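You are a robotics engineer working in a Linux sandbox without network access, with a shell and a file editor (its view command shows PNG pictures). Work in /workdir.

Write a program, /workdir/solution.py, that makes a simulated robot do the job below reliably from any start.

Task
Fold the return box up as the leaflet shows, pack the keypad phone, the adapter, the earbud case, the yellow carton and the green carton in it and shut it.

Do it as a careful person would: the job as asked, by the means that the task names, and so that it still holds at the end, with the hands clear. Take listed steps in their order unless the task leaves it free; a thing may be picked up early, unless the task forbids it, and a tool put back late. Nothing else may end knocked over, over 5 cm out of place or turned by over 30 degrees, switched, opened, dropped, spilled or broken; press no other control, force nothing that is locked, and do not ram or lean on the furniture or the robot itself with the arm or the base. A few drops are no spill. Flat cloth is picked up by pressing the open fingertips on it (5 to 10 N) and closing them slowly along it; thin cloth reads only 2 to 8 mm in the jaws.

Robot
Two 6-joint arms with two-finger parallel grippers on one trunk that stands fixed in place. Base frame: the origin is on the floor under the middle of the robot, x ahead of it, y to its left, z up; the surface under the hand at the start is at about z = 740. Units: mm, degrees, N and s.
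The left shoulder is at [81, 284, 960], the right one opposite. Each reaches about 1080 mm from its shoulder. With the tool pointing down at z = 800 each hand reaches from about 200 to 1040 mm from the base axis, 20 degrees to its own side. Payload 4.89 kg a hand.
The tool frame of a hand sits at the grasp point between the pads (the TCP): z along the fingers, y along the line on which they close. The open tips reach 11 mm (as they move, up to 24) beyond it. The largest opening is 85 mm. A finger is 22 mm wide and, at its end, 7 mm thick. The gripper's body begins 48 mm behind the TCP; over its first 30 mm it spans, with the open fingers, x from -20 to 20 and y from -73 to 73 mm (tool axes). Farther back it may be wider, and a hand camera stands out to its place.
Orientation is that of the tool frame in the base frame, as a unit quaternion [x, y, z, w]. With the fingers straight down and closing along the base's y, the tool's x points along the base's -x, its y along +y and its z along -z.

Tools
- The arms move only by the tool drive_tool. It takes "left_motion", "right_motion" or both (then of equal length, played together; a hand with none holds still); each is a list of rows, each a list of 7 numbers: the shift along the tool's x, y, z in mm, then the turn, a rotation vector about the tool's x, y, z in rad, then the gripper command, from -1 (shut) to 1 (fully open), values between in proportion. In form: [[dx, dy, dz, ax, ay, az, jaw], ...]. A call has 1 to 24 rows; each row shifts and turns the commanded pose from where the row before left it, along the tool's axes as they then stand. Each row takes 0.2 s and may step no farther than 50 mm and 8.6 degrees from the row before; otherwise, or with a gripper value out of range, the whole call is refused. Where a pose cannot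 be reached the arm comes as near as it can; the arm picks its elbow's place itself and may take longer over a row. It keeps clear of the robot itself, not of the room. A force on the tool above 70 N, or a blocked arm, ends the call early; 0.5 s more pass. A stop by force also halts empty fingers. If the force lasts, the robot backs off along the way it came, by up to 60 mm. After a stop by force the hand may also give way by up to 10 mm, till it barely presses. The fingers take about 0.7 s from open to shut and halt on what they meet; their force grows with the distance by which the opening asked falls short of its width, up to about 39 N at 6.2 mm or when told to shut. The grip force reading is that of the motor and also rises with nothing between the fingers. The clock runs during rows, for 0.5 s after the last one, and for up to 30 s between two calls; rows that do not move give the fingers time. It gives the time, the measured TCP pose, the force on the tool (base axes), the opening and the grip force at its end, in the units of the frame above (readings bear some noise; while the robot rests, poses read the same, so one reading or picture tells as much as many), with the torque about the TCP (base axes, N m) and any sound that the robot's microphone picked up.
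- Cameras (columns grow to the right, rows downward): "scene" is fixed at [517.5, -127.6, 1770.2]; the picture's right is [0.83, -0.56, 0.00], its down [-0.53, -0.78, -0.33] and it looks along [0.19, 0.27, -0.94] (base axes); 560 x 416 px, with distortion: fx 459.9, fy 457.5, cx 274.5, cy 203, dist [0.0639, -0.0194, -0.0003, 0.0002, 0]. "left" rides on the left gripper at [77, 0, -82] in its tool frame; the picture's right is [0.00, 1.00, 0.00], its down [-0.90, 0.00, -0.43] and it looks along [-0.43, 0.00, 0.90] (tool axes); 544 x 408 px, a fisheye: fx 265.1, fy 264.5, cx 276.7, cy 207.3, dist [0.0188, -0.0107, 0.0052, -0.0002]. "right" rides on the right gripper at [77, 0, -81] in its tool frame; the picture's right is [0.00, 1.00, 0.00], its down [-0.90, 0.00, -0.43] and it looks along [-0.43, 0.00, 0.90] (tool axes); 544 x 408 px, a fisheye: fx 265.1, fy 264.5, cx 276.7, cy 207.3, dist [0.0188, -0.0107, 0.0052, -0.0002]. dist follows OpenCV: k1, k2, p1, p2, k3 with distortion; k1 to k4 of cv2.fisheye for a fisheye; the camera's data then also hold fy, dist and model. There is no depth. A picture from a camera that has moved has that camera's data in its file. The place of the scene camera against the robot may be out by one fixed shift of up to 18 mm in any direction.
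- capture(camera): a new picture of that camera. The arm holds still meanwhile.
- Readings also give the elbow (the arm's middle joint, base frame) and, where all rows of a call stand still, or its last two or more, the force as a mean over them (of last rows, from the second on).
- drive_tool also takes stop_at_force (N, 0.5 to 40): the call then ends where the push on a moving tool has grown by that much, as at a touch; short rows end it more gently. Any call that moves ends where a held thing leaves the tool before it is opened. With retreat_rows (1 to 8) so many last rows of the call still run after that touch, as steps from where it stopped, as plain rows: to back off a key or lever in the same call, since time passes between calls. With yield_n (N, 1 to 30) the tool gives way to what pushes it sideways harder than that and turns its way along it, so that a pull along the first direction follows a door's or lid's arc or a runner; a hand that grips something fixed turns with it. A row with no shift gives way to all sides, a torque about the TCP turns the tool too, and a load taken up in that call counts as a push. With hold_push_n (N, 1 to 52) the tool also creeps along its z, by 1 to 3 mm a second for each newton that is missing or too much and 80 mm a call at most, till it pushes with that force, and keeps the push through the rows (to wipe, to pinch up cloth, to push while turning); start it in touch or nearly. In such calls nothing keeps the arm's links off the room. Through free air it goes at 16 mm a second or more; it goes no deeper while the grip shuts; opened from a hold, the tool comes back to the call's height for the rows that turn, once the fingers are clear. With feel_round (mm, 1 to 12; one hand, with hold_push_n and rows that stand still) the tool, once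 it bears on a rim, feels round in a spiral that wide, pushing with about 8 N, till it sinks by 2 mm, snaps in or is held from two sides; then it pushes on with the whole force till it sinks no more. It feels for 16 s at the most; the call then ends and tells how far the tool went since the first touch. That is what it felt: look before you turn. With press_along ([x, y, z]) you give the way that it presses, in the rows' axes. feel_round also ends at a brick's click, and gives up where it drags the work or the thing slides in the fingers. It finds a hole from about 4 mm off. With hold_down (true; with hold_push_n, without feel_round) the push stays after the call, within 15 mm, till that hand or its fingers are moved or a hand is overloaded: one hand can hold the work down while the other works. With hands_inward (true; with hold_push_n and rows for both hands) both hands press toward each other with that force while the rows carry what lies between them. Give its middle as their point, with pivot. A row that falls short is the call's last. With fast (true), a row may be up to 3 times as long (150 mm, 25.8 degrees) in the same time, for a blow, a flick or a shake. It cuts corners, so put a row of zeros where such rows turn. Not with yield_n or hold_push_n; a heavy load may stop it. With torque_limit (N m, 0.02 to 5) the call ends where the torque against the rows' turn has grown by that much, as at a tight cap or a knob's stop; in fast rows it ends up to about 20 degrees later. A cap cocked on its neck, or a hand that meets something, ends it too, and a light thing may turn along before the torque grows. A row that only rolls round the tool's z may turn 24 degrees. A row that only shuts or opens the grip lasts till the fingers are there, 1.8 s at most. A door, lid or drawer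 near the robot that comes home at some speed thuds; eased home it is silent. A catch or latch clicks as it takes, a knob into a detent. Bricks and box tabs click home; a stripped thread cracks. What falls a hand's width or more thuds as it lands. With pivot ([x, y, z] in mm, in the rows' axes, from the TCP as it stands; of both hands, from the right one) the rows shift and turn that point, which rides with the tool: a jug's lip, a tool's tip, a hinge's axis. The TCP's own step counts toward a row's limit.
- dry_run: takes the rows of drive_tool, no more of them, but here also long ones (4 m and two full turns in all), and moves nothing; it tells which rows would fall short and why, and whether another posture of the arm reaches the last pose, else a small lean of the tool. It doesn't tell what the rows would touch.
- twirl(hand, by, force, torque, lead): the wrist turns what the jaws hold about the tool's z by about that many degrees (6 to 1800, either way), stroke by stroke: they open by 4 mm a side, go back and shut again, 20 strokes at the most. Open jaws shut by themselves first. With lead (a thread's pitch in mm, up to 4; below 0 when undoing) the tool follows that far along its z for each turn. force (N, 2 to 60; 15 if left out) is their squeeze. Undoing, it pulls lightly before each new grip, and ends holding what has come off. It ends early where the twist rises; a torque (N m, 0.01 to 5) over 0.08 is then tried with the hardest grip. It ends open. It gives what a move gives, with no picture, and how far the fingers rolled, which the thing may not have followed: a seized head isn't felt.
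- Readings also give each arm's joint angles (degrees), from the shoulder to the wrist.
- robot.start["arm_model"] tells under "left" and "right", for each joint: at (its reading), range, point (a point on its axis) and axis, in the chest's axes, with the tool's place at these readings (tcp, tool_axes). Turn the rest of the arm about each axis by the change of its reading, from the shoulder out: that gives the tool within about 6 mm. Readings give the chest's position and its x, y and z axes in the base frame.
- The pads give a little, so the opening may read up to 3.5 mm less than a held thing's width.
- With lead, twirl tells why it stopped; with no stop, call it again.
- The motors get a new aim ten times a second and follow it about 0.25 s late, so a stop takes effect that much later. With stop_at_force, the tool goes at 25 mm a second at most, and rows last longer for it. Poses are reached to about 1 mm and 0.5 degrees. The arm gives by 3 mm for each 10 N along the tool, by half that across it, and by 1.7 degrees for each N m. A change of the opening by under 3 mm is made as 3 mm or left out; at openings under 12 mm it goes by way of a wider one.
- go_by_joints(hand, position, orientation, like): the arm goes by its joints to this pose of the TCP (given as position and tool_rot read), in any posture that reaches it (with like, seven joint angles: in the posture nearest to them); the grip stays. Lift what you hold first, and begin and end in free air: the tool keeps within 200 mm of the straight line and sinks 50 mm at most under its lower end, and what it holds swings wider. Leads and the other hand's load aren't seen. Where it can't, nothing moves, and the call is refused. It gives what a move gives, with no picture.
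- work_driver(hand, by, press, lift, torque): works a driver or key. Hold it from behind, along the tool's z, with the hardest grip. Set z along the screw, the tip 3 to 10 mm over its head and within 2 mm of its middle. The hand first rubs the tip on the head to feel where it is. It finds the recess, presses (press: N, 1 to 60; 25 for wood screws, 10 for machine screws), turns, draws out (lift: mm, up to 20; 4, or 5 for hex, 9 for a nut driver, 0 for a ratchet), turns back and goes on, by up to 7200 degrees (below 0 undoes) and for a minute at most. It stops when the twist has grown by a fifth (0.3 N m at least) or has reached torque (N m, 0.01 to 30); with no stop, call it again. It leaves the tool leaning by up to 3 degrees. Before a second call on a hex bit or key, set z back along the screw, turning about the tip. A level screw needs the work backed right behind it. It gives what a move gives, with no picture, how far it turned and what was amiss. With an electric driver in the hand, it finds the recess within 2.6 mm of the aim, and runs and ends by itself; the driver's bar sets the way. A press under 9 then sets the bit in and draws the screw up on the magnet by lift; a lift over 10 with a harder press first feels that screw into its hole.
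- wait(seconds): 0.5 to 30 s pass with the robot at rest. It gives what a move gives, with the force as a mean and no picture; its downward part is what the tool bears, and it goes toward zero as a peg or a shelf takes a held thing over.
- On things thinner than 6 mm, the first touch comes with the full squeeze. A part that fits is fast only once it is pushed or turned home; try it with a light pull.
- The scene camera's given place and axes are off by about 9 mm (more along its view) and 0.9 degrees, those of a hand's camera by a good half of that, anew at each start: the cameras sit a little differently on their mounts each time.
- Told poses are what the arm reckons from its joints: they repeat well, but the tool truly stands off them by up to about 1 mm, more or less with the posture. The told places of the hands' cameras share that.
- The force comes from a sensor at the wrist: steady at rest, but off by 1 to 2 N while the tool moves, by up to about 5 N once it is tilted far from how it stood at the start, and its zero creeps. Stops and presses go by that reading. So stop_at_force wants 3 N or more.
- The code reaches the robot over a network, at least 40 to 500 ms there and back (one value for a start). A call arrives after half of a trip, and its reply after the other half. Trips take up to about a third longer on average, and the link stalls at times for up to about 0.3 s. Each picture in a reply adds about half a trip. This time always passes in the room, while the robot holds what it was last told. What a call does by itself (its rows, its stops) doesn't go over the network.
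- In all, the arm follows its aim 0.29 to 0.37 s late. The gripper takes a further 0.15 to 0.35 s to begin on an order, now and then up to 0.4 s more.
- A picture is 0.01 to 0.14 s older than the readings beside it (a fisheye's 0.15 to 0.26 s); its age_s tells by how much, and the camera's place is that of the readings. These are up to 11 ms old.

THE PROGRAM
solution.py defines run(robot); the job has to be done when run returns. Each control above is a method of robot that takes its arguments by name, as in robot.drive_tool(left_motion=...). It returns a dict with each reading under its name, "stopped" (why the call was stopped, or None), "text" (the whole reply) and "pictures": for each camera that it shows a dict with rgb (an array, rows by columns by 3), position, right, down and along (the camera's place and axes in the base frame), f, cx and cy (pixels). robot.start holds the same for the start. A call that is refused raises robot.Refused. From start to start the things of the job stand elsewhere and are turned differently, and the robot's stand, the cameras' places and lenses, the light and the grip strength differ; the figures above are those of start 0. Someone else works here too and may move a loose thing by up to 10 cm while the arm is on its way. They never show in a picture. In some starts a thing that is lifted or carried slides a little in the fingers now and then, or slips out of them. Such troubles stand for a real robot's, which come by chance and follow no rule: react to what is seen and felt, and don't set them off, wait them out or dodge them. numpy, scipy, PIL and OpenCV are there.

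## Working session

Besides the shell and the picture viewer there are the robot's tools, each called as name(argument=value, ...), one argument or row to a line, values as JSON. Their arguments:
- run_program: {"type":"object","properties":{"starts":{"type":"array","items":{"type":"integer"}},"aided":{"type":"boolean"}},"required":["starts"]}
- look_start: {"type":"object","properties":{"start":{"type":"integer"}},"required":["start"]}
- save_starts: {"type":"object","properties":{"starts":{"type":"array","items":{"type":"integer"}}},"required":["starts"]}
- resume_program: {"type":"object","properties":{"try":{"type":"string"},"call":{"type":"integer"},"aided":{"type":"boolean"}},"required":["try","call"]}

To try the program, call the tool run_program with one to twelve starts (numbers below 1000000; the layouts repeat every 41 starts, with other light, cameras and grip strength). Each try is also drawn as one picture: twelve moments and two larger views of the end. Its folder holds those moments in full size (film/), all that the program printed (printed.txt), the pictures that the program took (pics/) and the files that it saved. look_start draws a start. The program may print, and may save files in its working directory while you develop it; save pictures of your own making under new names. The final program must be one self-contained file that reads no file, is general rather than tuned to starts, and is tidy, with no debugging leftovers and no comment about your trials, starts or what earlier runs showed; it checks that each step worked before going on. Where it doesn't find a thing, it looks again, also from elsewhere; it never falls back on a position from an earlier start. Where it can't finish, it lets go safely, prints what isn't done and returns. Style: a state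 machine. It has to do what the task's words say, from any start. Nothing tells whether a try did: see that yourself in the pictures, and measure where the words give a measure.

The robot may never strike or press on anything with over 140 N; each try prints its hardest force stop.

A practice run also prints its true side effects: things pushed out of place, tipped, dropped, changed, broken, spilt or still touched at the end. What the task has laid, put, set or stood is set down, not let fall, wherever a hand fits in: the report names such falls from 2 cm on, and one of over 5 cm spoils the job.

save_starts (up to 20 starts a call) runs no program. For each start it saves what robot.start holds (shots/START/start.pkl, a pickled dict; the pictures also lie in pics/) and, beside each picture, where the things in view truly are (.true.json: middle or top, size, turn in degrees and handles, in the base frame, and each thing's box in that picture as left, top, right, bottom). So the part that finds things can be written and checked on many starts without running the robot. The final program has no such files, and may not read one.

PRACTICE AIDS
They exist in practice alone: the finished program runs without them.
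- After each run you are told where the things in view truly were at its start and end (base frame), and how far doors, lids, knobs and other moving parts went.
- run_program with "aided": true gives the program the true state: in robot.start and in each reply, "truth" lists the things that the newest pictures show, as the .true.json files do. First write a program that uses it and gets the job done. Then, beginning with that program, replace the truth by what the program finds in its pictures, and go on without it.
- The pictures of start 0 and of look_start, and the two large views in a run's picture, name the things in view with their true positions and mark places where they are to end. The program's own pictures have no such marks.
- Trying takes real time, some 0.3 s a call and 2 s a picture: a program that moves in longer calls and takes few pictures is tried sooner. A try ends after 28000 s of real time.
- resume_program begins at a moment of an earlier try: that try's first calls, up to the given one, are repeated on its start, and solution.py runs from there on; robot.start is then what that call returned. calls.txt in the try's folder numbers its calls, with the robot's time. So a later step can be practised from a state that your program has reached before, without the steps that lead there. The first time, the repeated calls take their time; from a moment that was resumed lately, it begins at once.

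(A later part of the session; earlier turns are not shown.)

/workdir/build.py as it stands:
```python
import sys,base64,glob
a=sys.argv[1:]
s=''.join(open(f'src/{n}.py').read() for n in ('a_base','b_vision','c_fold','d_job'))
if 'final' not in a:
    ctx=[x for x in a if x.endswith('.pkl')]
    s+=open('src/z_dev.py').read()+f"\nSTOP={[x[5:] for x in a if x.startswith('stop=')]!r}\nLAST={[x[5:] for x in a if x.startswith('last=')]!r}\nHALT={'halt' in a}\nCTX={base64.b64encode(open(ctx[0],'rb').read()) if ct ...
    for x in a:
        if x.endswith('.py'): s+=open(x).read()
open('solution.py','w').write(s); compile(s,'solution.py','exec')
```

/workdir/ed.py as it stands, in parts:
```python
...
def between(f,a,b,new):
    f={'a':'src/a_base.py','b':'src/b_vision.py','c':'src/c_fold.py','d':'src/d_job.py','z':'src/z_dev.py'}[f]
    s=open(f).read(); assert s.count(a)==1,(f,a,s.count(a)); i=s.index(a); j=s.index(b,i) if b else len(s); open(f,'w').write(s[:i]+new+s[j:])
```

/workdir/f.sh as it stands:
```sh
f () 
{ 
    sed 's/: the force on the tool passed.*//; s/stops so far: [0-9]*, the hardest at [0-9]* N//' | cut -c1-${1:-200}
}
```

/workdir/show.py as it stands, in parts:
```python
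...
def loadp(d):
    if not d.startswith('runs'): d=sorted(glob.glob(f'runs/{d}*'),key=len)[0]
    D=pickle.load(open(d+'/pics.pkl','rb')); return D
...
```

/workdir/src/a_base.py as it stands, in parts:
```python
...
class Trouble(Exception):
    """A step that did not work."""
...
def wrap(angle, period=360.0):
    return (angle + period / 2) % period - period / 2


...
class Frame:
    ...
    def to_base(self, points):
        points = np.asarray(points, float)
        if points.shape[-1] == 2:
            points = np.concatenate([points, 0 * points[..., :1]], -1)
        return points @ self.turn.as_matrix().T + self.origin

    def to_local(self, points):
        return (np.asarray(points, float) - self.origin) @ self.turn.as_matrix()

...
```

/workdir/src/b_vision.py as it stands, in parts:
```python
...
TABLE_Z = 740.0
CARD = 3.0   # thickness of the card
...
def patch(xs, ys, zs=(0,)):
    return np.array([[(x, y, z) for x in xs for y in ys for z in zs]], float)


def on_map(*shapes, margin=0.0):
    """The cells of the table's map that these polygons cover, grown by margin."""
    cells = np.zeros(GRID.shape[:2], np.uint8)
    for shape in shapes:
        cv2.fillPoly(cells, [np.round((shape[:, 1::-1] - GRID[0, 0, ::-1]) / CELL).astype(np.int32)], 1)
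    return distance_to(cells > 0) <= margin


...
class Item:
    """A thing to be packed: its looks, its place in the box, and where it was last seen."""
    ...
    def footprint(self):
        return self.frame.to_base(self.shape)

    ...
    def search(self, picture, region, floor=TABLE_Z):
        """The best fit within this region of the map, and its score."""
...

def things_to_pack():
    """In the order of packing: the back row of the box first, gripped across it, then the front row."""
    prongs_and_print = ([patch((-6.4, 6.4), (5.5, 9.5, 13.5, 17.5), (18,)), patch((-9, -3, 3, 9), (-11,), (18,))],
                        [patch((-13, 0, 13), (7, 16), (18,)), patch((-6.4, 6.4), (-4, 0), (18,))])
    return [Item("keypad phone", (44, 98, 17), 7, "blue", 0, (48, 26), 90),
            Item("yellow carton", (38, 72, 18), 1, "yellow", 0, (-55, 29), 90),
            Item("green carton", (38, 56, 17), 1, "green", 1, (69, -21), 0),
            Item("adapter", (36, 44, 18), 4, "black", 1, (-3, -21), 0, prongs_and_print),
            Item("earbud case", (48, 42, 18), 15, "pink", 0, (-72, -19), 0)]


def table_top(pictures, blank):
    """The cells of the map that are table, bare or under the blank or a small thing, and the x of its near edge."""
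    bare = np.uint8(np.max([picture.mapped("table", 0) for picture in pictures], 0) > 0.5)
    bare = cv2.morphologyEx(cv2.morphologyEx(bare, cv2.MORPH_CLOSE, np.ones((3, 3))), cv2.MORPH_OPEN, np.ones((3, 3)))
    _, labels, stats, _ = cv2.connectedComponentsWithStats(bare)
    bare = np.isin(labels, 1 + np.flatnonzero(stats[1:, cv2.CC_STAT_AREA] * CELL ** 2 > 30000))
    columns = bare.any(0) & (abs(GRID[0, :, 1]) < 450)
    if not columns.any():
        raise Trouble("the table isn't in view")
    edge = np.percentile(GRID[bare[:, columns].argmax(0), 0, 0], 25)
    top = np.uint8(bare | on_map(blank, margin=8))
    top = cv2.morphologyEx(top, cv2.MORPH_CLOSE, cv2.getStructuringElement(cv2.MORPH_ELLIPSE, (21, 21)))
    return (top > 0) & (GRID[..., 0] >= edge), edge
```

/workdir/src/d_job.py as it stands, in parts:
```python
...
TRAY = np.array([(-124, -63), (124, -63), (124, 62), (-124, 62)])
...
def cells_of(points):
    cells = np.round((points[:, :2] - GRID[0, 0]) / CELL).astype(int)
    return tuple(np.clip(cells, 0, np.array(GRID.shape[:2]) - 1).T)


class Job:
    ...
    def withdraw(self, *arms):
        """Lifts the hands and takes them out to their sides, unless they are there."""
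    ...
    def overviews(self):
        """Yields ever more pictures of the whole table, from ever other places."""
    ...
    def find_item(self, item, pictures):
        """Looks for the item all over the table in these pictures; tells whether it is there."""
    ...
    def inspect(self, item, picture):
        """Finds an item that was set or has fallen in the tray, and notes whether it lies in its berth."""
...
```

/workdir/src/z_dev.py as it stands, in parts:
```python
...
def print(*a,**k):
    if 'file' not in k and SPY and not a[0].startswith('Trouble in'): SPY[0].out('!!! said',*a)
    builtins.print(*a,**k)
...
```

```bash
cd /workdir && . ./f.sh && cat runs/056_start48/log.txt | grep -E '===|!!!|T:|^    |draw|drag|END|touch|stopped' | f 190 | head -110
```

```text
=== pack after call 292 [0] box [706.4 0.2 740.0 -90.8]
    key[295  32   0]-12 yel[333 181   0]53 gre[-238  -22    0]-86 ada[-242  190    0]49 ear[-243   91    0]-88
!!! FORCED DROP keypad phone
310 [608] withdraw  r[66.4 20.5 185.0] F[0.3 -0.4 -0.9] w0  
311 [611] withdraw  r[383.9 -140.3 238.8] F[-0.2 -0.7 -0.9] w0  LBE=87 LS=91
=== pack after call 311 [611] box [706.4 0.2 740.0 -90.9]
    key[65 20  0]-16 yel[333 181   0]53 gre[-238  -22    0]-86 ada[-242  190    0]49 ear[-243   90    0]-88
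314 [614] look left2  T:key[66 21 11]-84/0
315 [618] withdraw  l[-377.8 -154.5 241.6] F[0.6 -0.4 -0.3] w0  
318 [622] look right3  T:key[66 20 11]-84/0
324 [637] carry  r[260.1 22.7 25.6] F[-0.4 -0.0 0.6] w44 g39 stopped in row 
=== pack after call 326 [640] box [706.7 0.0 740.0 -91.0]
    key[260  22   0]-84 yel[333 182   0]53 gre[-238  -22    0]-86 ada[-242  189    0]49 ear[-243   90    0]-88
339 [665] carry  r[49.2 26.5 29.5] F[-0.5 -0.2 0.4] w44 g40 stopped in row 
=== pack after call 341 [668] box [706.2 0.3 740.0 -90.9]
    key[48 26  3]-90P yel[334 181   0]53 gre[-238  -21    0]-86 ada[-241  190    0]49 ear[-243   91    0]-88
!!! FORCED DROP yellow carton
359 [700] withdraw  r[-19.6 9.8 185.4] F[-0.1 -0.1 -0.7] w0  
360 [704] withdraw  r[382.6 -139.9 240.1] F[-0.8 -0.4 -0.4] w0  
=== pack after call 360 [704] box [706.5 -0.0 740.0 -90.9]
    key[48 27  3]-90P yel[-20  10   0]52 gre[-239  -22    0]-86 ada[-242  190    0]49 ear[-243   90    0]-88
363 [708] look right8  T:yel[-23   9  23]-61/17
364 [714] withdraw  r[381.9 -141.7 240.1] F[0.1 0.1 -0.6] w0  
367 [717] look left9  T:yel[-23   9  23]-61/17
373 [732] carry  l[-324.5 35.9 26.7] F[-0.0 0.2 0.2] w37 g39 stopped in row 
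=== pack after call 375 [735] box [706.8 0.3 740.0 -90.9]
    key[49 27  3]-90P yel[-324   36    0]-60 gre[-238  -22    0]-86 ada[-241  189    0]49 ear[-243   90    0]-88
388 [760] carry  l[-54.1 28.6 30.8] F[0.2 -1.0 1.5] w37 g40 stopped in row 
=== pack after call 390 [763] box [707.1 -0.1 740.0 -91.0]
    key[48 26  3]-90P yel[-55  29   3]-90P gre[-239  -23    0]-86 ada[-242  188    0]49 ear[-244   89    0]-88
!!! FORCED DROP green carton
408 [792] withdraw  l[87.0 -20.8 185.5] F[-0.3 -0.7 -1.3] w0  
409 [796] withdraw  l[-377.4 -151.7 239.6] F[0.9 -0.9 -1.0] w0  
=== pack after call 409 [796] box [706.9 -0.3 740.0 -91.0]
    key[48 27  3]90P yel[-56  29   3]89P gre[ 88 -21   0]-86 ada[-242  189    0]49 ear[-244   90    0]-88
412 [800] look right14  T:gre[ 88 -21  11]-89/0
413 [805] drag  r[91.1 -21.1 104.0] F[0.2 0.0 -0.4] w0  
414 [808] draw_along  r[91.0 -21.0 43.7] F[0.0 -0.4 1.3] w0 stopped in row 
415 [811] draw_along  r[67.0 -21.0 43.8] F[2.5 -0.8 4.5] w0  
=== pack after call 416 [813] box [706.9 0.2 740.0 -90.9]
    key[49 27  3]90P yel[-56  29   3]90P gre[ 66 -21   3]-89 ada[-242  189    0]49 ear[-243   90    0]-88
420 [820] withdraw  r[382.5 -141.1 240.7] F[-0.7 0.3 -0.2] w0  
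!!! FORCED DROP adapter
435 [848] withdraw  l[46.9 -21.7 185.1] F[0.1 -0.4 -1.2] w0  
436 [851] withdraw  l[-376.2 -154.9 240.2] F[0.8 -0.4 -0.7] w0  
=== pack after call 436 [851] box [706.7 0.2 740.0 -90.9]
    key[48 27  3]90P yel[-56  29   3]90P gre[ 69 -21   3]-90P ada[ 45 -21   0]50 ear[-243   90    0]-88
439 [854] look left17  T:ada[-11 -28  12]-86/180
!!! said The adapter can't be put straight, and stays where it lies in the box.
=== pack after call 438 [854] box [707.1 -0.0 740.0 -91.0]
    key[49 28  3]-87P yel[-56  29   3]-89P gre[ 69 -21   3]-90P ada[ 45 -22   0]50P ear[-243   89    0]-88
442 [858] look left18  T:ada[-12 -28  12]-86/180
445 [864] look left19  T:ada[-11 -28  12]-86/180
!!! FORCED DROP earbud case
457 [888] withdraw  l[-115.3 -18.9 184.4] F[0.8 -0.4 -0.5] w0  
458 [891] withdraw  l[-376.3 -154.4 240.4] F[0.6 -1.2 -0.8] w0  
=== pack after call 458 [891] box [706.9 0.1 740.0 -91.0]
    key[48 27  3]-90P yel[-56  29   3]90P gre[ 69 -21   3]-90P ada[ 45 -21   0]50P ear[-116  -19    0]-87
461 [895] look left20  T:ada[-11 -28  12]-86/180 T:ear[-70 -19  12]1/180
=== shut after call 460 [895] box [707.0 0.1 740.0 -91.0]
462 [901] withdraw  l[-377.8 -152.2 239.5] F[0.7 -0.5 -0.8] w0  
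469 [913] bear_on  l[-20.0 -75.5 62.3] F[2.1 -0.9 -0.2] w0 stopped in row 
488 [952] withdraw  l[-2.9 -46.3 184.3] F[1.7 -0.7 -0.9] w0  
489 [955] withdraw  l[-377.1 -152.8 240.0] F[0.3 -0.8 -0.6] w0  
493 [959] withdraw  r[157.0 39.5 184.6] F[0.6 -0.2 -1.1] w0  
494 [961] withdraw  r[383.7 -140.2 238.9] F[-0.1 -0.6 0.0] w0  
!!! said The box is folded, packed and shut.
END 961.4 BW=86 FW=89 IW=96 L=93 LBE=90 LF=86 LFE=90 LLW=98 LS=91 RBE=90 RFE=90 RLW=90 RS=91 WT=83
```

View /workdir/runs/056_start48/film.png

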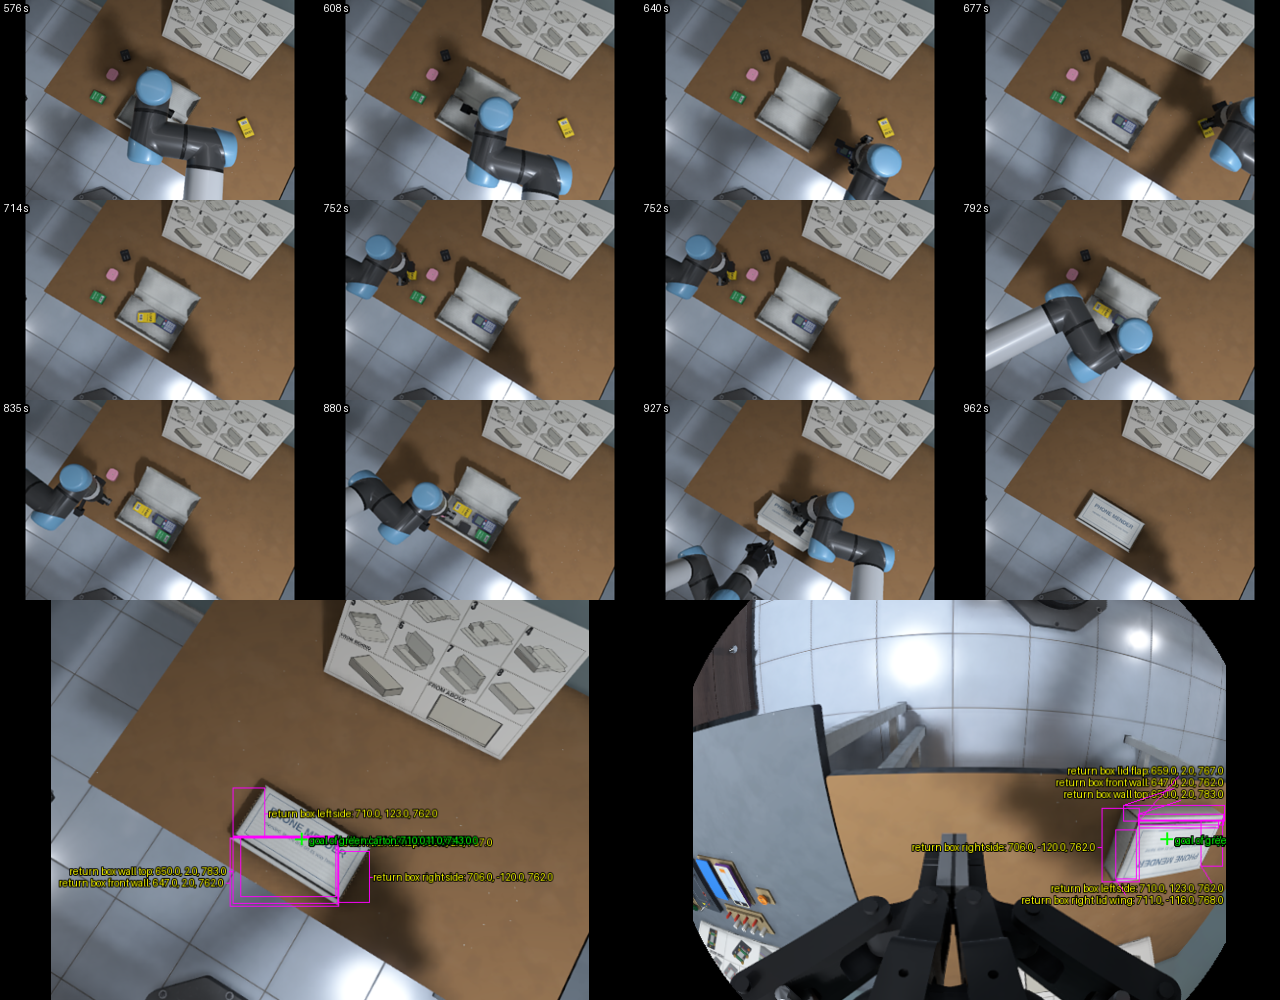

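```bash
cd /workdir && cat show.py vk.py vi.py ib.py | head -120; python show.py runs/056_start48 17 20
```

```text
import pickle,sys,glob
exec(''.join(open(f'src/{n}.py').read() for n in ('a_base','b_vision','c_fold','d_job')))
np.set_printoptions(precision=2,suppress=True,linewidth=200)
def loadp(d):
    if not d.startswith('runs'): d=sorted(glob.glob(f'runs/{d}*'),key=len)[0]
    D=pickle.load(open(d+'/pics.pkl','rb')); return D
def pic(D,k):
    p=D['pics'][k]; P=Picture(p['pic'],D['mounts'][p['hand']]); P.meta=p; return P
def draw(P,pts=(),S=1.3,rims=True):
    im=cv2.resize(P.rgb[...,::-1].astype(np.uint8),None,fx=S,fy=S,interpolation=cv2.INTER_CUBIC)
    p=P.meta
    if p['box']:
        F=Frame(*p['box'])
        if rims and p['rims']:
            O=box_outline(both(*p['rims']) if isinstance(min(p['rims']),str) else p['rims']); G,seen=fit_outline([P],O,F)
            print('pins %.1f bare %.2f seen %.2f'%(pins_down(O,seen),share_bare([P],O,G),seen.mean()),F.to_local(G.origin)[:2],G.yaw-F.yaw); F=G
            for q,s in zip(P.project(F.to_base(P.silhouette(O,F))),seen): cv2.circle(im,tuple(((q+.5)*S).astype(int)),1,(0,255,0) if s else (0,0,255),-1)
        for a in pts:
            for q in P.project(F.to_base(a.reshape(-1,3))): cv2.circle(im,tuple(((q+.5)*S).astype(int)),1,(255,0,0),-1)
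    return im[::-1,::-1]
def sheet(ims,c=2):
    while len(ims)%c: ims.append(0*ims[0])
    cv2.imwrite('v/a.png',np.vstack([np.hstack(ims[i:i+c]) for i in range(0,len(ims),c)]))
if __name__=='__main__':
    D=loadp(sys.argv[1]); sheet([draw(pic(D,int(k))) for k in sys.argv[2:]])
from show import *
COL=dict(table=(40,90,150),card=(170,170,170),green=(0,200,0),yellow=(0,255,255),pink=(200,120,255),blue=(255,80,0),black=(0,0,180))
def kinds(P):
    im=np.zeros(P.rgb.shape,np.uint8)
    for k,c in COL.items(): im[P.kinds[k]>0]=c
    return im
if __name__=='__main__':
    ims=[]
    for a in sys.argv[1:]:
        r,k=a.split(':'); P=pic(loadp(r),int(k)); ims+=[draw(P,S=1.2),cv2.resize(kinds(P),None,fx=1.2,fy=1.2,interpolation=0)[::-1,::-1]]
    sheet(ims)
from st import *
from vk import kinds
# vi.py RUN:k ...  zoom on items with truth silhouettes
ims=[]
for a in sys.argv[1:]:
    r,k,*nm=a.split(':'); D=loadp(r); P=pic(D,int(k)); tr={t['name']:t for t in P.meta['truth']}; S=3
    im=cv2.resize(np.uint8(255*(P.rgb[...,::-1]/255)**.7),None,fx=S,fy=S,interpolation=cv2.INTER_CUBIC); km=cv2.resize(kinds(P),None,fx=S,fy=S,interpolation=0); cs=[]
    for it in things_to_pack():
        if it.name in tr and (it.name.startswith(nm[0]) if nm else tr[it.name]['foot_top_z'][0]>742):
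            F=tf(tr[it.name]); G,seen=fit_outline([P],it.outline,F,it.contrasts,(6,3,2)); print(a,it.name,'%.2f'%it.fit(P,F)[1],F.to_local(G.origin)[:2])
            for q,s in zip(P.project(G.to_base(P.silhouette(it.outline,G))),seen): cv2.circle(im,tuple(((q+.5)*S).astype(int)),1,(0,255,0) if s else (0,0,255),-1)
            cs.append(P.project(F.origin))
    c=(np.mean(cs,0)*S).astype(int); x=np.clip(c[0]-360,0,544*S-720); y=np.clip(c[1]-180,0,408*S-360)
    ims+=[i[y:y+360,x:x+720][::-1,::-1] for i in (im,km)]
sheet(ims)
from st import *
import time
from multiprocessing import Pool
MODE=sys.argv[1]
def work(d):
    D=loadp(d); out=[]
    for k,p in enumerate(D['pics']):
        tr={t['name']:t for t in p['truth'] or []}
        if p['state']=='survey' or not p['box']: continue
        B=Frame(*p['box']); P=None
        loc=B.to_local(np.array(p['pic']['position']))
        for it in things_to_pack():
            if it.name not in tr: continue
            F=tf(tr[it.name]); intray=F.origin[2]>742 and p['state'] in('pack','shut')
            if MODE=='tray':
                if not(intray and np.linalg.norm(loc[:2])<70 and loc[2]>250): continue
                region=on_map(B.to_base(TRAY))
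                if it.colour=='black':
                    region&=~on_map(*[tf(tr[o.name]).to_base(o.shape) for o in things_to_pack() if o.name in tr and o.name!=it.name],margin=0)
            else:
                if intray or loc[2]>230 or np.linalg.norm(np.array(p['pic']['position'])[:2]-F.origin[:2])>75: continue
                it.frame=F; region=on_map(it.footprint(),margin=40)
            P=P or pic(D,k); t=time.time()
            G,s=it.search(P,region,743 if intray else 740)
            e=(np.linalg.norm((G.origin-F.origin)[:2]),wrap(G.yaw-F.yaw,180)) if G else (99,99)
            out.append((it.name,d[5:],k,s,*e,time.time()-t))
    return out
if __name__=='__main__':
    R=sum(Pool(2).map(work,RUNS+sys.argv[2:]),[])
    for it in things_to_pack():
        A=np.array([r[3:] for r in R if r[0]==it.name])
        print(it.name,len(A),'score',np.percentile(A[:,0],[0,10,50]),'err',np.percentile(A[:,1],[50,90,100]),'yaw',np.percentile(abs(A[:,2]),[50,90,100]),'t %.2f'%A[:,3].mean())
    for r in [r for r in R if r[3]<.4 or r[4]>4 or abs(r[5])>6][:30]: print(r[:3],np.array(r[3:6]))
pins 22.0 bare 0.00 seen 0.77 [0.24 0.44] -0.09921318604109786
pins 21.0 bare 0.00 seen 0.76 [0.01 0.11] 0.006017167586122696
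```

```bash
cd /workdir && python vi.py runs/056_start48:17 runs/056_start48:20
```

```text
runs/056_start48:17 keypad phone 0.73 [ 2.46 -0.03]
runs/056_start48:17 yellow carton 1.00 [-0.41  0.74]
runs/056_start48:17 green carton 0.58 [0.45 0.78]
runs/056_start48:17 adapter 0.02 [-4.55  0.35]
runs/056_start48:20 keypad phone 0.83 [1.74 0.39]
runs/056_start48:20 yellow carton 0.71 [-0.29  0.71]
runs/056_start48:20 green carton 0.58 [0.45 0.82]
runs/056_start48:20 adapter 0.03 [-4.84  0.26]
runs/056_start48:20 earbud case 1.00 [ 0.31 -0.47]
```

View /workdir/v/a.png

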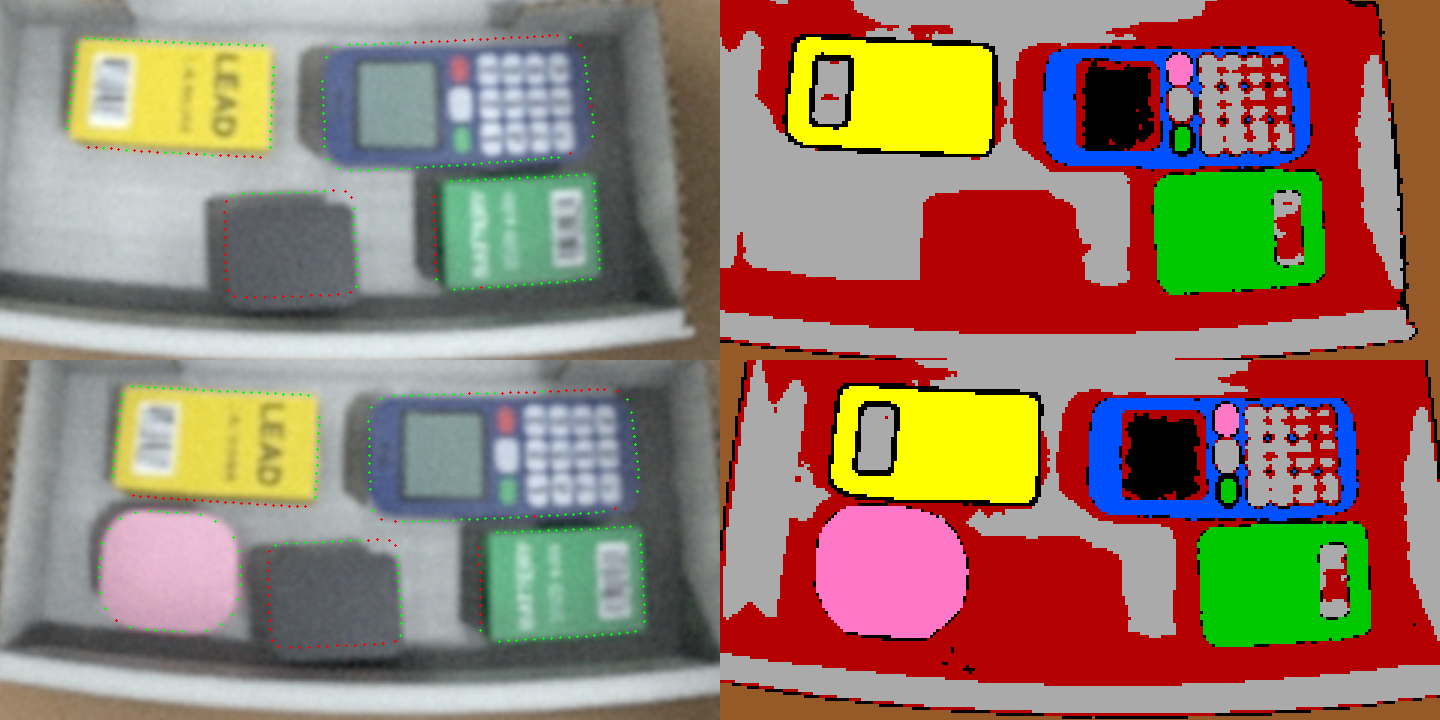

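```bash
cd /workdir && ls v | head -50; ls runs/056_start48 runs/056_start48/film | head -60; python - <<'E'
from show import *
D=loadp('runs/054_start48')
for k,p in enumerate(D['pics'][:12]): print(k,p['state'],p['hand'],np.round(p['pic']['position']))
E
```

```text
a.png
m0.png
m12.png
m18.png
m6.png
s0.png
runs/056_start48:
calls.txt
ctx_292.pkl
ctx_311.pkl
ctx_326.pkl
ctx_341.pkl
ctx_360.pkl
ctx_375.pkl
ctx_390.pkl
ctx_409.pkl
ctx_416.pkl
ctx_436.pkl
ctx_438.pkl
ctx_458.pkl
ctx_460.pkl
film
film.png
log.txt
pics
pics.pkl
printed.txt
solution.py

runs/056_start48/film:
00_576s.png
01_608s.png
02_640s.png
03_677s.png
04_714s.png
05_752s.png
06_752s.png
07_792s.png
08_835s.png
09_880s.png
10_927s.png
11_962s.png
0 survey left [ 544.  250. 1161.]
1 survey right [ 542. -250. 1161.]
2 survey left [ 657.  269. 1093.]
3 survey right [ 656. -269. 1093.]
4 survey left [ 696.  115. 1081.]
5 survey left [ 634.   -0. 1021.]
6 survey left [ 685.  -73. 1102.]
7 survey right [ 696. -155. 1080.]
8 survey right [ 632.  -40. 1021.]
9 survey right [ 682.   33. 1100.]
10 clear left [633. 190. 930.]
11 clear left [796. 246. 932.]
```

```bash
cd /workdir && python - <<'E'
import cv2,numpy as np
im=cv2.imread('runs/056_start48/film/11_962s.png'); print(im.shape)
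h,w=im.shape[:2]
M=cv2.getRotationMatrix2D((w*0.72,h*0.14),32,3.2); M[:,2]+=np.array([600-w*.72,420-h*.14])
cv2.imwrite('v/a.png',cv2.warpAffine(im,M,(1200,800),flags=cv2.INTER_CUBIC))
E
```

```text
(400, 640, 3)
```

View /workdir/v/a.png

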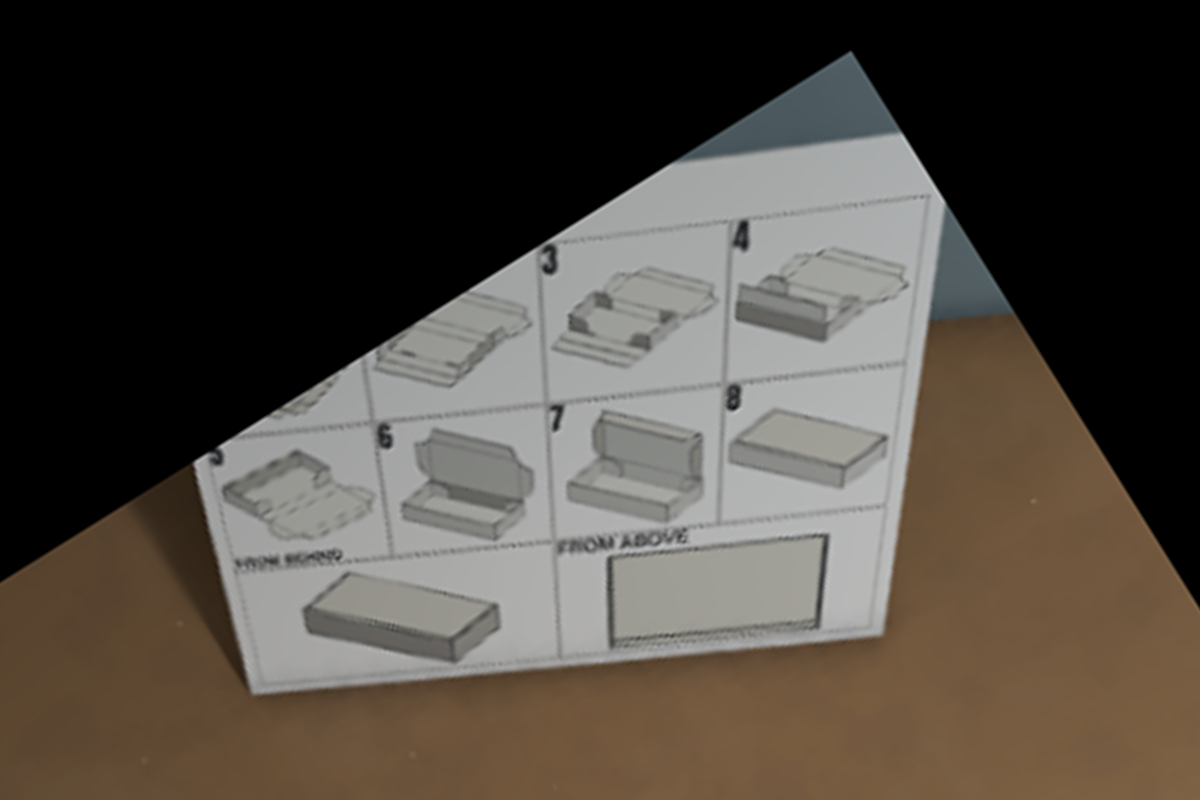

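```bash
cd /workdir && cat ed.py && cp -r src src_056 && python - <<'E'
from ed import *
between('b','def things_to_pack():','def table_top','''def things_to_pack():
    """In the order of packing. Those of the back row are gripped across the box, those of the front row along it."""
    prongs_and_print = ([patch((-6.4, 6.4), (5.5, 9.5, 13.5, 17.5), (18,)), patch((-9, -3, 3, 9), (-11,), (18,))],
                        [patch((-13, 0, 13), (7, 16), (18,)), patch((-6.4, 6.4), (-4, 0), (18,))])
    return [Item("keypad phone", (44, 98, 17), 7, "blue", 0, (48, 27), 90),
            Item("adapter", (36, 44, 18), 4, "black", 1, (3, -22), 0, prongs_and_print),
            Item("earbud case", (48, 42, 18), 15, "pink", 0, (71, -22), 0),
            Item("yellow carton", (38, 72, 18), 1, "yellow", 0, (-55, 29), 90),
            Item("green carton", (38, 56, 17), 1, "green", 1, (-67, -21), 0)]


''')
E
sed -n '/^def things_to_pack/,/^def table_top/p' src/b_vision.py
```

```text
def sub(f,a,b):
    f={'a':'src/a_base.py','b':'src/b_vision.py','c':'src/c_fold.py','d':'src/d_job.py','z':'src/z_dev.py'}[f]
    s=open(f).read(); assert s.count(a)==1,(f,a,s.count(a)); open(f,'w').write(s.replace(a,b))
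def between(f,a,b,new):
    f={'a':'src/a_base.py','b':'src/b_vision.py','c':'src/c_fold.py','d':'src/d_job.py','z':'src/z_dev.py'}[f]
    s=open(f).read(); assert s.count(a)==1,(f,a,s.count(a)); i=s.index(a); j=s.index(b,i) if b else len(s); open(f,'w').write(s[:i]+new+s[j:])
def things_to_pack():
    """In the order of packing. Those of the back row are gripped across the box, those of the front row along it."""
    prongs_and_print = ([patch((-6.4, 6.4), (5.5, 9.5, 13.5, 17.5), (18,)), patch((-9, -3, 3, 9), (-11,), (18,))],
                        [patch((-13, 0, 13), (7, 16), (18,)), patch((-6.4, 6.4), (-4, 0), (18,))])
    return [Item("keypad phone", (44, 98, 17), 7, "blue", 0, (48, 27), 90),
            Item("adapter", (36, 44, 18), 4, "black", 1, (3, -22), 0, prongs_and_print),
            Item("earbud case", (48, 42, 18), 15, "pink", 0, (71, -22), 0),
            Item("yellow carton", (38, 72, 18), 1, "yellow", 0, (-55, 29), 90),
            Item("green carton", (38, 56, 17), 1, "green", 1, (-67, -21), 0)]


def table_top(pictures, blank):
```

```bash
cd /workdir && python - <<'E'
from ed import *
between('d','    def find_items(self','    def in_tray','''    def search_table(self, items, pictures):
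        """Looks for the items in these pictures, then from ever other places; returns those that it doesn't find."""
        missing = [item for item in items if not self.find_item(item, pictures)]
        if missing:
            self.withdraw(*self.rig.arms)
            for pictures in self.overviews():
                missing = [item for item in missing if not self.find_item(item, pictures)]
                if not missing:
                    break
            self.withdraw(*self.rig.arms)
        return missing

    def find_items(self, items, pictures=()):
        if missing := self.search_table(items, pictures):
            raise Trouble("not found: " + ", ".join(item.name for item in missing))

''')
between('d','    def inspect(self','    # Picking and placing','''    def inspect(self, item, picture):
        """Finds an item that was set or has fallen in the tray, and notes whether it lies in its berth."""
        tray = on_map(self.box.to_base(TRAY))
        frame, score = item.search(picture, tray, TABLE_Z + CARD)
        if item.colour == "black" and score < 0.55:
            if not item.packed and self.search_table([item], [picture]):
                print(f"The {item.name} fell over the box and isn't on the table: it is taken to lie in the box.")
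                item.packed = True
        elif not frame:
            item.packed = False
            self.find_items([item], [picture])
        elif score > 0.5 or not item.packed:
            item.frame = frame
            across, along = self.box.to_local(frame.origin)[:2] - item.berth
            askew = wrap(frame.yaw - self.box.yaw - item.berth_yaw, 180)
            item.packed = abs(across) < 9 and abs(along) < 6 and abs(askew) < 10
            beneath = on_map(*(other.footprint() for other in self.items if other.packed and other is not item))
            if not item.packed and beneath[cells_of(frame.origin[None])].all():
                item.frame = item.search(picture, tray, TABLE_Z + CARD + 17.5)[0] or frame

''')
E
python build.py
```

```text
(no output)
```

run_program(
  starts=[47,43,46,53],
  aided=true,
)

```text
start 47: the program ran to its end; ended at 749 s after 413 calls; force stops 0; side effects: none; picture: runs/057_start47/film.png
truly, at the start (base frame, mm): return box middle [783.0, 149.0, 741.0], turned -84.0 degrees; keypad phone middle [746.0, -213.0, 748.0], turned -74.0 degrees; return box inside top [784.0, 149.0, 743.0], turned -84.0 degrees; adapter middle [735.0, 386.0, 749.0], turned -86.0 degrees; earbud case middle [773.0, 451.0, 749.0], turned 12.0 degrees; yellow carton middle [865.0, -69.0, 749.0], turned 96.0 degrees; green carton middle [970.0, 429.0, 748.0], turned 98.0 degrees; return box right front ear middle [716.0, -1.0, 741.0], turned to 0.0 degrees (shut 90.0, open 0.0); return box inner wall middle [655.0, 135.0, 741.0], turned to -0.0 degrees (shut 90.0, open 0.0); return box left front ear middle [685.0, 281.0, 741.0], turned to 0.0 degrees (shut 90.0, open 0.0); return box wall top middle [678.0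, 138.0, 741.0], turned to -0.0 degrees (shut 90.0, open 0.0); return box right side middle [798.0, 8.0, 741.0], turned to 0.0 degrees (shut 90.0, open 0.0); return box front wall middle [702.0, 140.0, 741.0], turned to -0.0 degrees (shut 90.0, open 0.0); return box left side middle [767.0, 290.0, 741.0], turned to 0.0 degrees (shut 90.0, open 0.0); return box right back ear middle [878.0, 17.0, 741.0], turned to 0.0 degrees (shut 90.0, open 0.0)
truly, at the end (base frame, mm): return box middle [709.0, 1.0, 741.0], turned -90.0 degrees; keypad phone middle [735.0, -48.0, 751.0], turned 0.0 degrees; return box inside top [710.0, 1.0, 743.0], turned -90.0 degrees; adapter middle [685.0, -3.0, 752.0], turned -1.0 degrees; earbud case middle [684.0, -72.0, 752.0], turned 89.0 degrees; yellow carton middle [738.0, 52.0, 752.0], turned -180.0 degrees; green carton middle [687.0, 67.0, 751.0], turned 179.0 degrees; return box left side middle [709.0, 122.0, 762.0], turned to 90.7 degrees (shut 90.0, open 0.0); return box right side middle [708.0, -120.0, 762.0], turned to 90.2 degrees (shut 90.0, open 0.0); return box right lid wing middle [713.0, -116.0, 768.0], turned to 90.3 degrees (shut 90.0, open 0.0); return box left lid wing middle [714.0, 116.0, 768.0], turned to 98.0 degrees (shut 90.0, open 0.0); return box right back ear middle [766.0, -97.0, 762.0], turned to 89.3 degrees (shut 90.0, open 0.0); return box left back ear middle [767.0, 98.0, 762.0], turned to 89.3 degrees (shut 90.0, open 0.0); return box wall top middle [651.0, 1.0, 783.0], turned to 83.1 degrees (shut 90.0, open 0.0); return box front wall middle [648.0, 1.0, 762.0], turned to 89.3 degrees (shut 90.0, open 0.0); return box lid flap middle [660.0, 1.0, 767.0], turned to 86.5 degrees (shut 90.0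, open 0.0)
truly, parts that move: return box right front ear turns from 90 (shut) to 0 (open) degrees: 0 at the start, -77.2 to 156.9 on the way, 89.5 at the end; return box inner wall turns from 90 (shut) to 0 (open) degrees: -0 at the start, -0 to 108.8 on the way, 95.9 at the end; return box left front ear turns from 90 (shut) to 0 (open) degrees: 0 at the start, -77.7 to 155.5 on the way, 89.5 at the end; return box wall top turns from 90 (shut) to 0 (open) degrees: -0 at the start, -0.3 to 98.9 on the way, 83.1 at the end; return box right side turns from 90 (shut) to 0 (open) degrees: 0 at the start, 0 to 160.4 on the way, 90.2 at the end; return box front wall turns from 90 (shut) to 0 (open) degrees: -0 at the start, -0 to 93.6 on the way, 89.3 at the end; return box left side turns from 90 (shut) to 0 (open) degrees: 0 at the start, 0 to 160.4 on the way, 90.7 at the end; return box right back ear turns from 90 (shut) to 0 (open) degrees: 0 at the start, -77.2 to 157.1 on the way, 89.3 at the end
Trouble in clearing room for the blank: the green carton isn't squarely in the fingers
Trouble in clearing room for the blank: the green carton isn't where it was
The box is folded, packed and shut.

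start 43: the program ran to its end; ended at 781 s after 416 calls; force stops 0; side effects: none; picture: runs/057_start43/film.png
truly, at the start (base frame, mm): return box middle [736.0, -80.0, 741.0], turned -20.0 degrees; keypad phone middle [739.0, -345.0, 748.0], turned 64.0 degrees; return box inside top [736.0, -78.0, 743.0], turned -20.0 degrees; adapter middle [868.0, 233.0, 749.0], turned -111.0 degrees; earbud case middle [793.0, 313.0, 749.0], turned -61.0 degrees; yellow carton middle [628.0, -328.0, 749.0], turned 40.0 degrees; green carton middle [598.0, 134.0, 748.0], turned 171.0 degrees; return box left front ear middle [574.0, -110.0, 741.0], turned to 0.0 degrees (shut 90.0, open 0.0); return box inner wall middle [692.0, -201.0, 741.0], turned to -0.0 degrees (shut 90.0, open 0.0); return box wall top middle [700.0, -179.0, 741.0], turned to -0.0 degrees (shut 90.0, open 0.0); return box front wall middle [708.0, -156.0, 741.0], turned to -0.0 degrees (shut 90.0, open 0.0); return box left lid wing middle [666.0, 115.0, 741.0], turned to 0.0 degrees (shut 90.0, open 0.0); return box left back ear middle [629.0, 44.0, 741.0], turned to 0.0 degrees (shut 90.0, open 0.0); return box left side middle [602.0, -32.0, 741.0], turned to 0.0 degrees (shut 90.0, open 0.0); return box right front ear middle [841.0, -206.0, 741.0], turned to 0.0 degrees (shut 90.0, open 0.0); return box lid middle [789.0, 68.0, 741.0], turned to -0.0 degrees (shut 90.0, open 0.0)
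truly, at the end (base frame, mm): return box middle [645.0, 1.0, 741.0], turned -90.0 degrees; keypad phone middle [672.0, -48.0, 751.0], turned -1.0 degrees; return box inside top [647.0, 1.0, 743.0], turned -90.0 degrees; adapter middle [624.0, -2.0, 752.0], turned 180.0 degrees; earbud case middle [624.0, -71.0, 752.0], turned -89.0 degrees; yellow carton middle [674.0, 53.0, 752.0], turned 0.0 degrees; green carton middle [627.0, 68.0, 751.0], turned 180.0 degrees; return box left side middle [646.0, 122.0, 762.0], turned to 90.3 degrees (shut 90.0, open 0.0); return box right side middle [645.0, -121.0, 762.0], turned to 90.3 degrees (shut 90.0, open 0.0); return box right lid wing middle [649.0, -116.0, 768.0], turned to 90.4 degrees (shut 90.0, open 0.0); return box left lid wing middle [651.0, 115.0, 768.0], turned to 98.3 degrees (shut 90.0, open 0.0); return box right back ear middle [702.0, -98.0, 762.0], turned to 89.3 degrees (shut 90.0, open 0.0); return box left back ear middle [704.0, 98.0, 762.0], turned to 89.3 degrees (shut 90.0, open 0.0); return box wall top middle [588.0, 1.0, 783.0], turned to 82.5 degrees (shut 90.0, open 0.0); return box lid flap middle [596.0, 1.0, 767.0], turned to 86.5 degrees (shut 90.0, open 0.0); return box lid middle [653.0, 1.0, 783.0], turned to 92.7 degrees (shut 90.0, open 0.0)
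truly, parts that move: return box left front ear turns from 90 (shut) to 0 (open) degrees: 0 at the start, -78.1 to 157.8 on the way, 89.5 at the end; return box inner wall turns from 90 (shut) to 0 (open) degrees: -0 at the start, -0 to 108.6 on the way, 96.4 at the end; return box wall top turns from 90 (shut) to 0 (open) degrees: -0 at the start, -0 to 98.4 on the way, 82.5 at the end; return box front wall turns from 90 (shut) to 0 (open) degrees: -0 at the start, -0 to 92.9 on the way, 89.3 at the end; return box left lid wing turns from 90 (shut) to 0 (open) degrees: 0 at the start, 0 to 172 on the way, 98.3 at the end; return box left back ear turns from 90 (shut) to 0 (open) degrees: 0 at the start, -78.1 to 157.2 on the way, 89.3 at the end; return box left side turns from 90 (shut) to 0 (open) degrees: 0 at the start, 0 to 160.6 on the way, 90.3 at the end; return box right front ear turns from 90 (shut) to 0 (open) degrees: 0 at the start, -77.5 to 155.9 on the way, 89.5 at the end
Trouble in clearing room for the blank: the green carton slipped out of the fingers
The box is folded, packed and shut.

start 46: the program ran to its end; ended at 814 s after 486 calls; force stops 0; side effects: none; picture: runs/057_start46/film.png
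truly, at the start (base frame, mm): return box middle [723.0, -88.0, 741.0], turned 73.0 degrees; keypad phone middle [717.0, -400.0, 748.0], turned 104.0 degrees; return box inside top [722.0, -88.0, 743.0], turned 73.0 degrees; adapter middle [849.0, 154.0, 749.0], turned -2.0 degrees; earbud case middle [697.0, 159.0, 749.0], turned -93.0 degrees; yellow carton middle [919.0, -292.0, 749.0], turned 19.0 degrees; green carton middle [721.0, 300.0, 748.0], turned -57.0 degrees; return box left side middle [681.0, -224.0, 741.0], turned to 0.0 degrees (shut 90.0, open 0.0); return box left front ear middle [761.0, -248.0, 741.0], turned to 0.0 degrees (shut 90.0, open 0.0); return box left back ear middle [604.0, -200.0, 741.0], turned to 0.0 degrees (shut 90.0, open 0.0); return box right back ear middle [688.0, 71.0, 741.0], turned to 0.0 degrees (shut 90.0, open 0.0); return box right lid wing middle [609.0, 85.0, 741.0], turned to 0.0 degrees (shut 90.0, open 0.0); return box left lid wing middle [532.0, -168.0, 741.0], turned to 0.0 degrees (shut 90.0, open 0.0); return box right side middle [765.0, 47.0, 741.0], turned to 0.0 degrees (shut 90.0, open 0.0); return box front wall middle [801.0, -112.0, 741.0], turned to -0.0 degrees (shut 90.0, open 0.0); return box right front ear middle [844.0, 23.0, 741.0], turned to -0.0 degrees (shut 90.0, open 0.0)
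truly, at the end (base frame, mm): return box middle [659.0, 1.0, 741.0], turned -90.0 degrees; keypad phone middle [686.0, -45.0, 751.0], turned -180.0 degrees; return box inside top [661.0, 1.0, 743.0], turned -90.0 degrees; adapter middle [637.0, 0.0, 752.0], turned 0.0 degrees; earbud case middle [637.0, -68.0, 752.0], turned -90.0 degrees; yellow carton middle [689.0, 61.0, 752.0], turned 0.0 degrees; green carton middle [640.0, 70.0, 751.0], turned 0.0 degrees; return box left side middle [659.0, 123.0, 762.0], turned to 89.8 degrees (shut 90.0, open 0.0); return box right side middle [659.0, -120.0, 762.0], turned to 89.9 degrees (shut 90.0, open 0.0); return box right lid wing middle [664.0, -115.0, 768.0], turned to 90.8 degrees (shut 90.0, open 0.0); return box left lid wing middle [664.0, 116.0, 768.0], turned to 97.9 degrees (shut 90.0, open 0.0); return box left back ear middle [716.0, 100.0, 762.0], turned to 89.3 degrees (shut 90.0, open 0.0); return box right back ear middle [716.0, -97.0, 762.0], turned to 89.3 degrees (shut 90.0, open 0.0); return box wall top middle [601.0, 1.0, 783.0], turned to 82.6 degrees (shut 90.0, open 0.0); return box lid flap middle [610.0, 1.0, 767.0], turned to 86.4 degrees (shut 90.0, open 0.0); return box front wall middle [598.0, 1.0, 762.0], turned to 89.3 degrees (shut 90.0, open 0.0)
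truly, parts that move: return box left side turns from 90 (shut) to 0 (open) degrees: 0 at the start, 0 to 160.4 on the way, 89.8 at the end; return box left front ear turns from 90 (shut) to 0 (open) degrees: 0 at the start, -77.2 to 161.2 on the way, 89.5 at the end; return box left back ear turns from 90 (shut) to 0 (open) degrees: 0 at the start, -77.2 to 157.1 on the way, 89.3 at the end; return box right back ear turns from 90 (shut) to 0 (open) degrees: 0 at the start, -77.8 to 156.3 on the way, 89.3 at the end; return box right lid wing turns from 90 (shut) to 0 (open) degrees: 0 at the start, 0 to 172 on the way, 90.8 at the end; return box left lid wing turns from 90 (shut) to 0 (open) degrees: 0 at the start, 0 to 172 on the way, 97.9 at the end; return box right side turns from 90 (shut) to 0 (open) degrees: 0 at the start, 0 to 160.5 on the way, 89.9 at the end; return box front wall turns from 90 (shut) to 0 (open) degrees: -0 at the start, -0 to 95.5 on the way, 89.3 at the end
Trouble in rolling the front wall in: the inner wall doesn't go down
The box is folded, packed and shut.

start 53: the program ran to its end; ended at 874 s after 444 calls; force stops 0; side effects: none; picture: runs/057_start53/film.png
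truly, at the start (base frame, mm): return box middle [696.0, 146.0, 741.0], turned 154.0 degrees; keypad phone middle [694.0, -218.0, 748.0], turned -92.0 degrees; return box inside top [695.0, 145.0, 743.0], turned 154.0 degrees; adapter middle [789.0, 344.0, 749.0], turned -168.0 degrees; earbud case middle [854.0, 448.0, 749.0], turned 166.0 degrees; yellow carton middle [800.0, -149.0, 749.0], turned -127.0 degrees; green carton middle [676.0, 423.0, 748.0], turned -140.0 degrees; return box lid flap middle [594.0, -59.0, 741.0], turned to 0.0 degrees (shut 90.0, open 0.0); return box lid middle [626.0, 5.0, 741.0], turned to 0.0 degrees (shut 90.0, open 0.0); return box right lid wing middle [507.0, 61.0, 741.0], turned to 0.0 degrees (shut 90.0, open 0.0); return box back wall middle [660.0, 73.0, 741.0], turned to -0.0 degrees (shut 90.0, open 0.0); return box left lid wing middle [743.0, -55.0, 741.0], turned to 0.0 degrees (shut 90.0, open 0.0); return box right back ear middle [533.0, 137.0, 741.0], turned to 0.0 degrees (shut 90.0, open 0.0); return box left back ear middle [787.0, 11.0, 741.0], turned to 0.0 degrees (shut 90.0, open 0.0); return box right side middle [568.0, 209.0, 741.0], turned to 0.0 degrees (shut 90.0, open 0.0); return box right front ear middle [605.0, 283.0, 741.0], turned to 0.0 degrees (shut 90.0, open 0.0)
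truly, at the end (base frame, mm): return box middle [631.0, 0.0, 741.0], turned -91.0 degrees; keypad phone middle [658.0, -48.0, 751.0], turned 180.0 degrees; return box inside top [633.0, 0.0, 743.0], turned -91.0 degrees; adapter middle [609.0, -4.0, 752.0], turned 179.0 degrees; earbud case middle [609.0, -72.0, 752.0], turned 89.0 degrees; yellow carton middle [661.0, 56.0, 752.0], turned 180.0 degrees; green carton middle [611.0, 66.0, 751.0], turned 180.0 degrees; return box left side middle [633.0, 122.0, 762.0], turned to 90.0 degrees (shut 90.0, open 0.0); return box right side middle [630.0, -121.0, 762.0], turned to 90.0 degrees (shut 90.0, open 0.0); return box right lid wing middle [635.0, -117.0, 768.0], turned to 90.1 degrees (shut 90.0, open 0.0); return box left lid wing middle [637.0, 115.0, 768.0], turned to 98.8 degrees (shut 90.0, open 0.0); return box right back ear middle [688.0, -98.0, 762.0], turned to 89.3 degrees (shut 90.0, open 0.0); return box left back ear middle [690.0, 98.0, 762.0], turned to 89.3 degrees (shut 90.0, open 0.0); token rest middle [767.0, -662.0, 749.0], turned -90.0 degrees; return box wall top middle [574.0, 1.0, 783.0], turned to 82.4 degrees (shut 90.0, open 0.0); return box lid middle [639.0, 0.0, 783.0], turned to 92.8 degrees (shut 90.0, open 0.0)
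truly, parts that move: return box lid flap turns from 90 (shut) to 0 (open) degrees: 0 at the start, 0 to 107 on the way, 86.5 at the end; return box lid turns from 90 (shut) to 0 (open) degrees: 0 at the start, -0.2 to 92.8 on the way, 92.8 at the end; return box right lid wing turns from 90 (shut) to 0 (open) degrees: 0 at the start, 0 to 172 on the way, 90.1 at the end; return box back wall turns from 90 (shut) to 0 (open) degrees: -0 at the start, -0.2 to 90.6 on the way, 86.9 at the end; return box left lid wing turns from 90 (shut) to 0 (open) degrees: 0 at the start, 0 to 172 on the way, 98.8 at the end; return box right back ear turns from 90 (shut) to 0 (open) degrees: 0 at the start, -77.7 to 158.6 on the way, 89.3 at the end; return box left back ear turns from 90 (shut) to 0 (open) degrees: 0 at the start, -77.6 to 155.8 on the way, 89.3 at the end; return box right side turns from 90 (shut) to 0 (open) degrees: 0 at the start, 0 to 160.5 on the way, 90 at the end
Trouble in packing the things: the yellow carton slipped out of the fingers
The box is folded, packed and shut.
```

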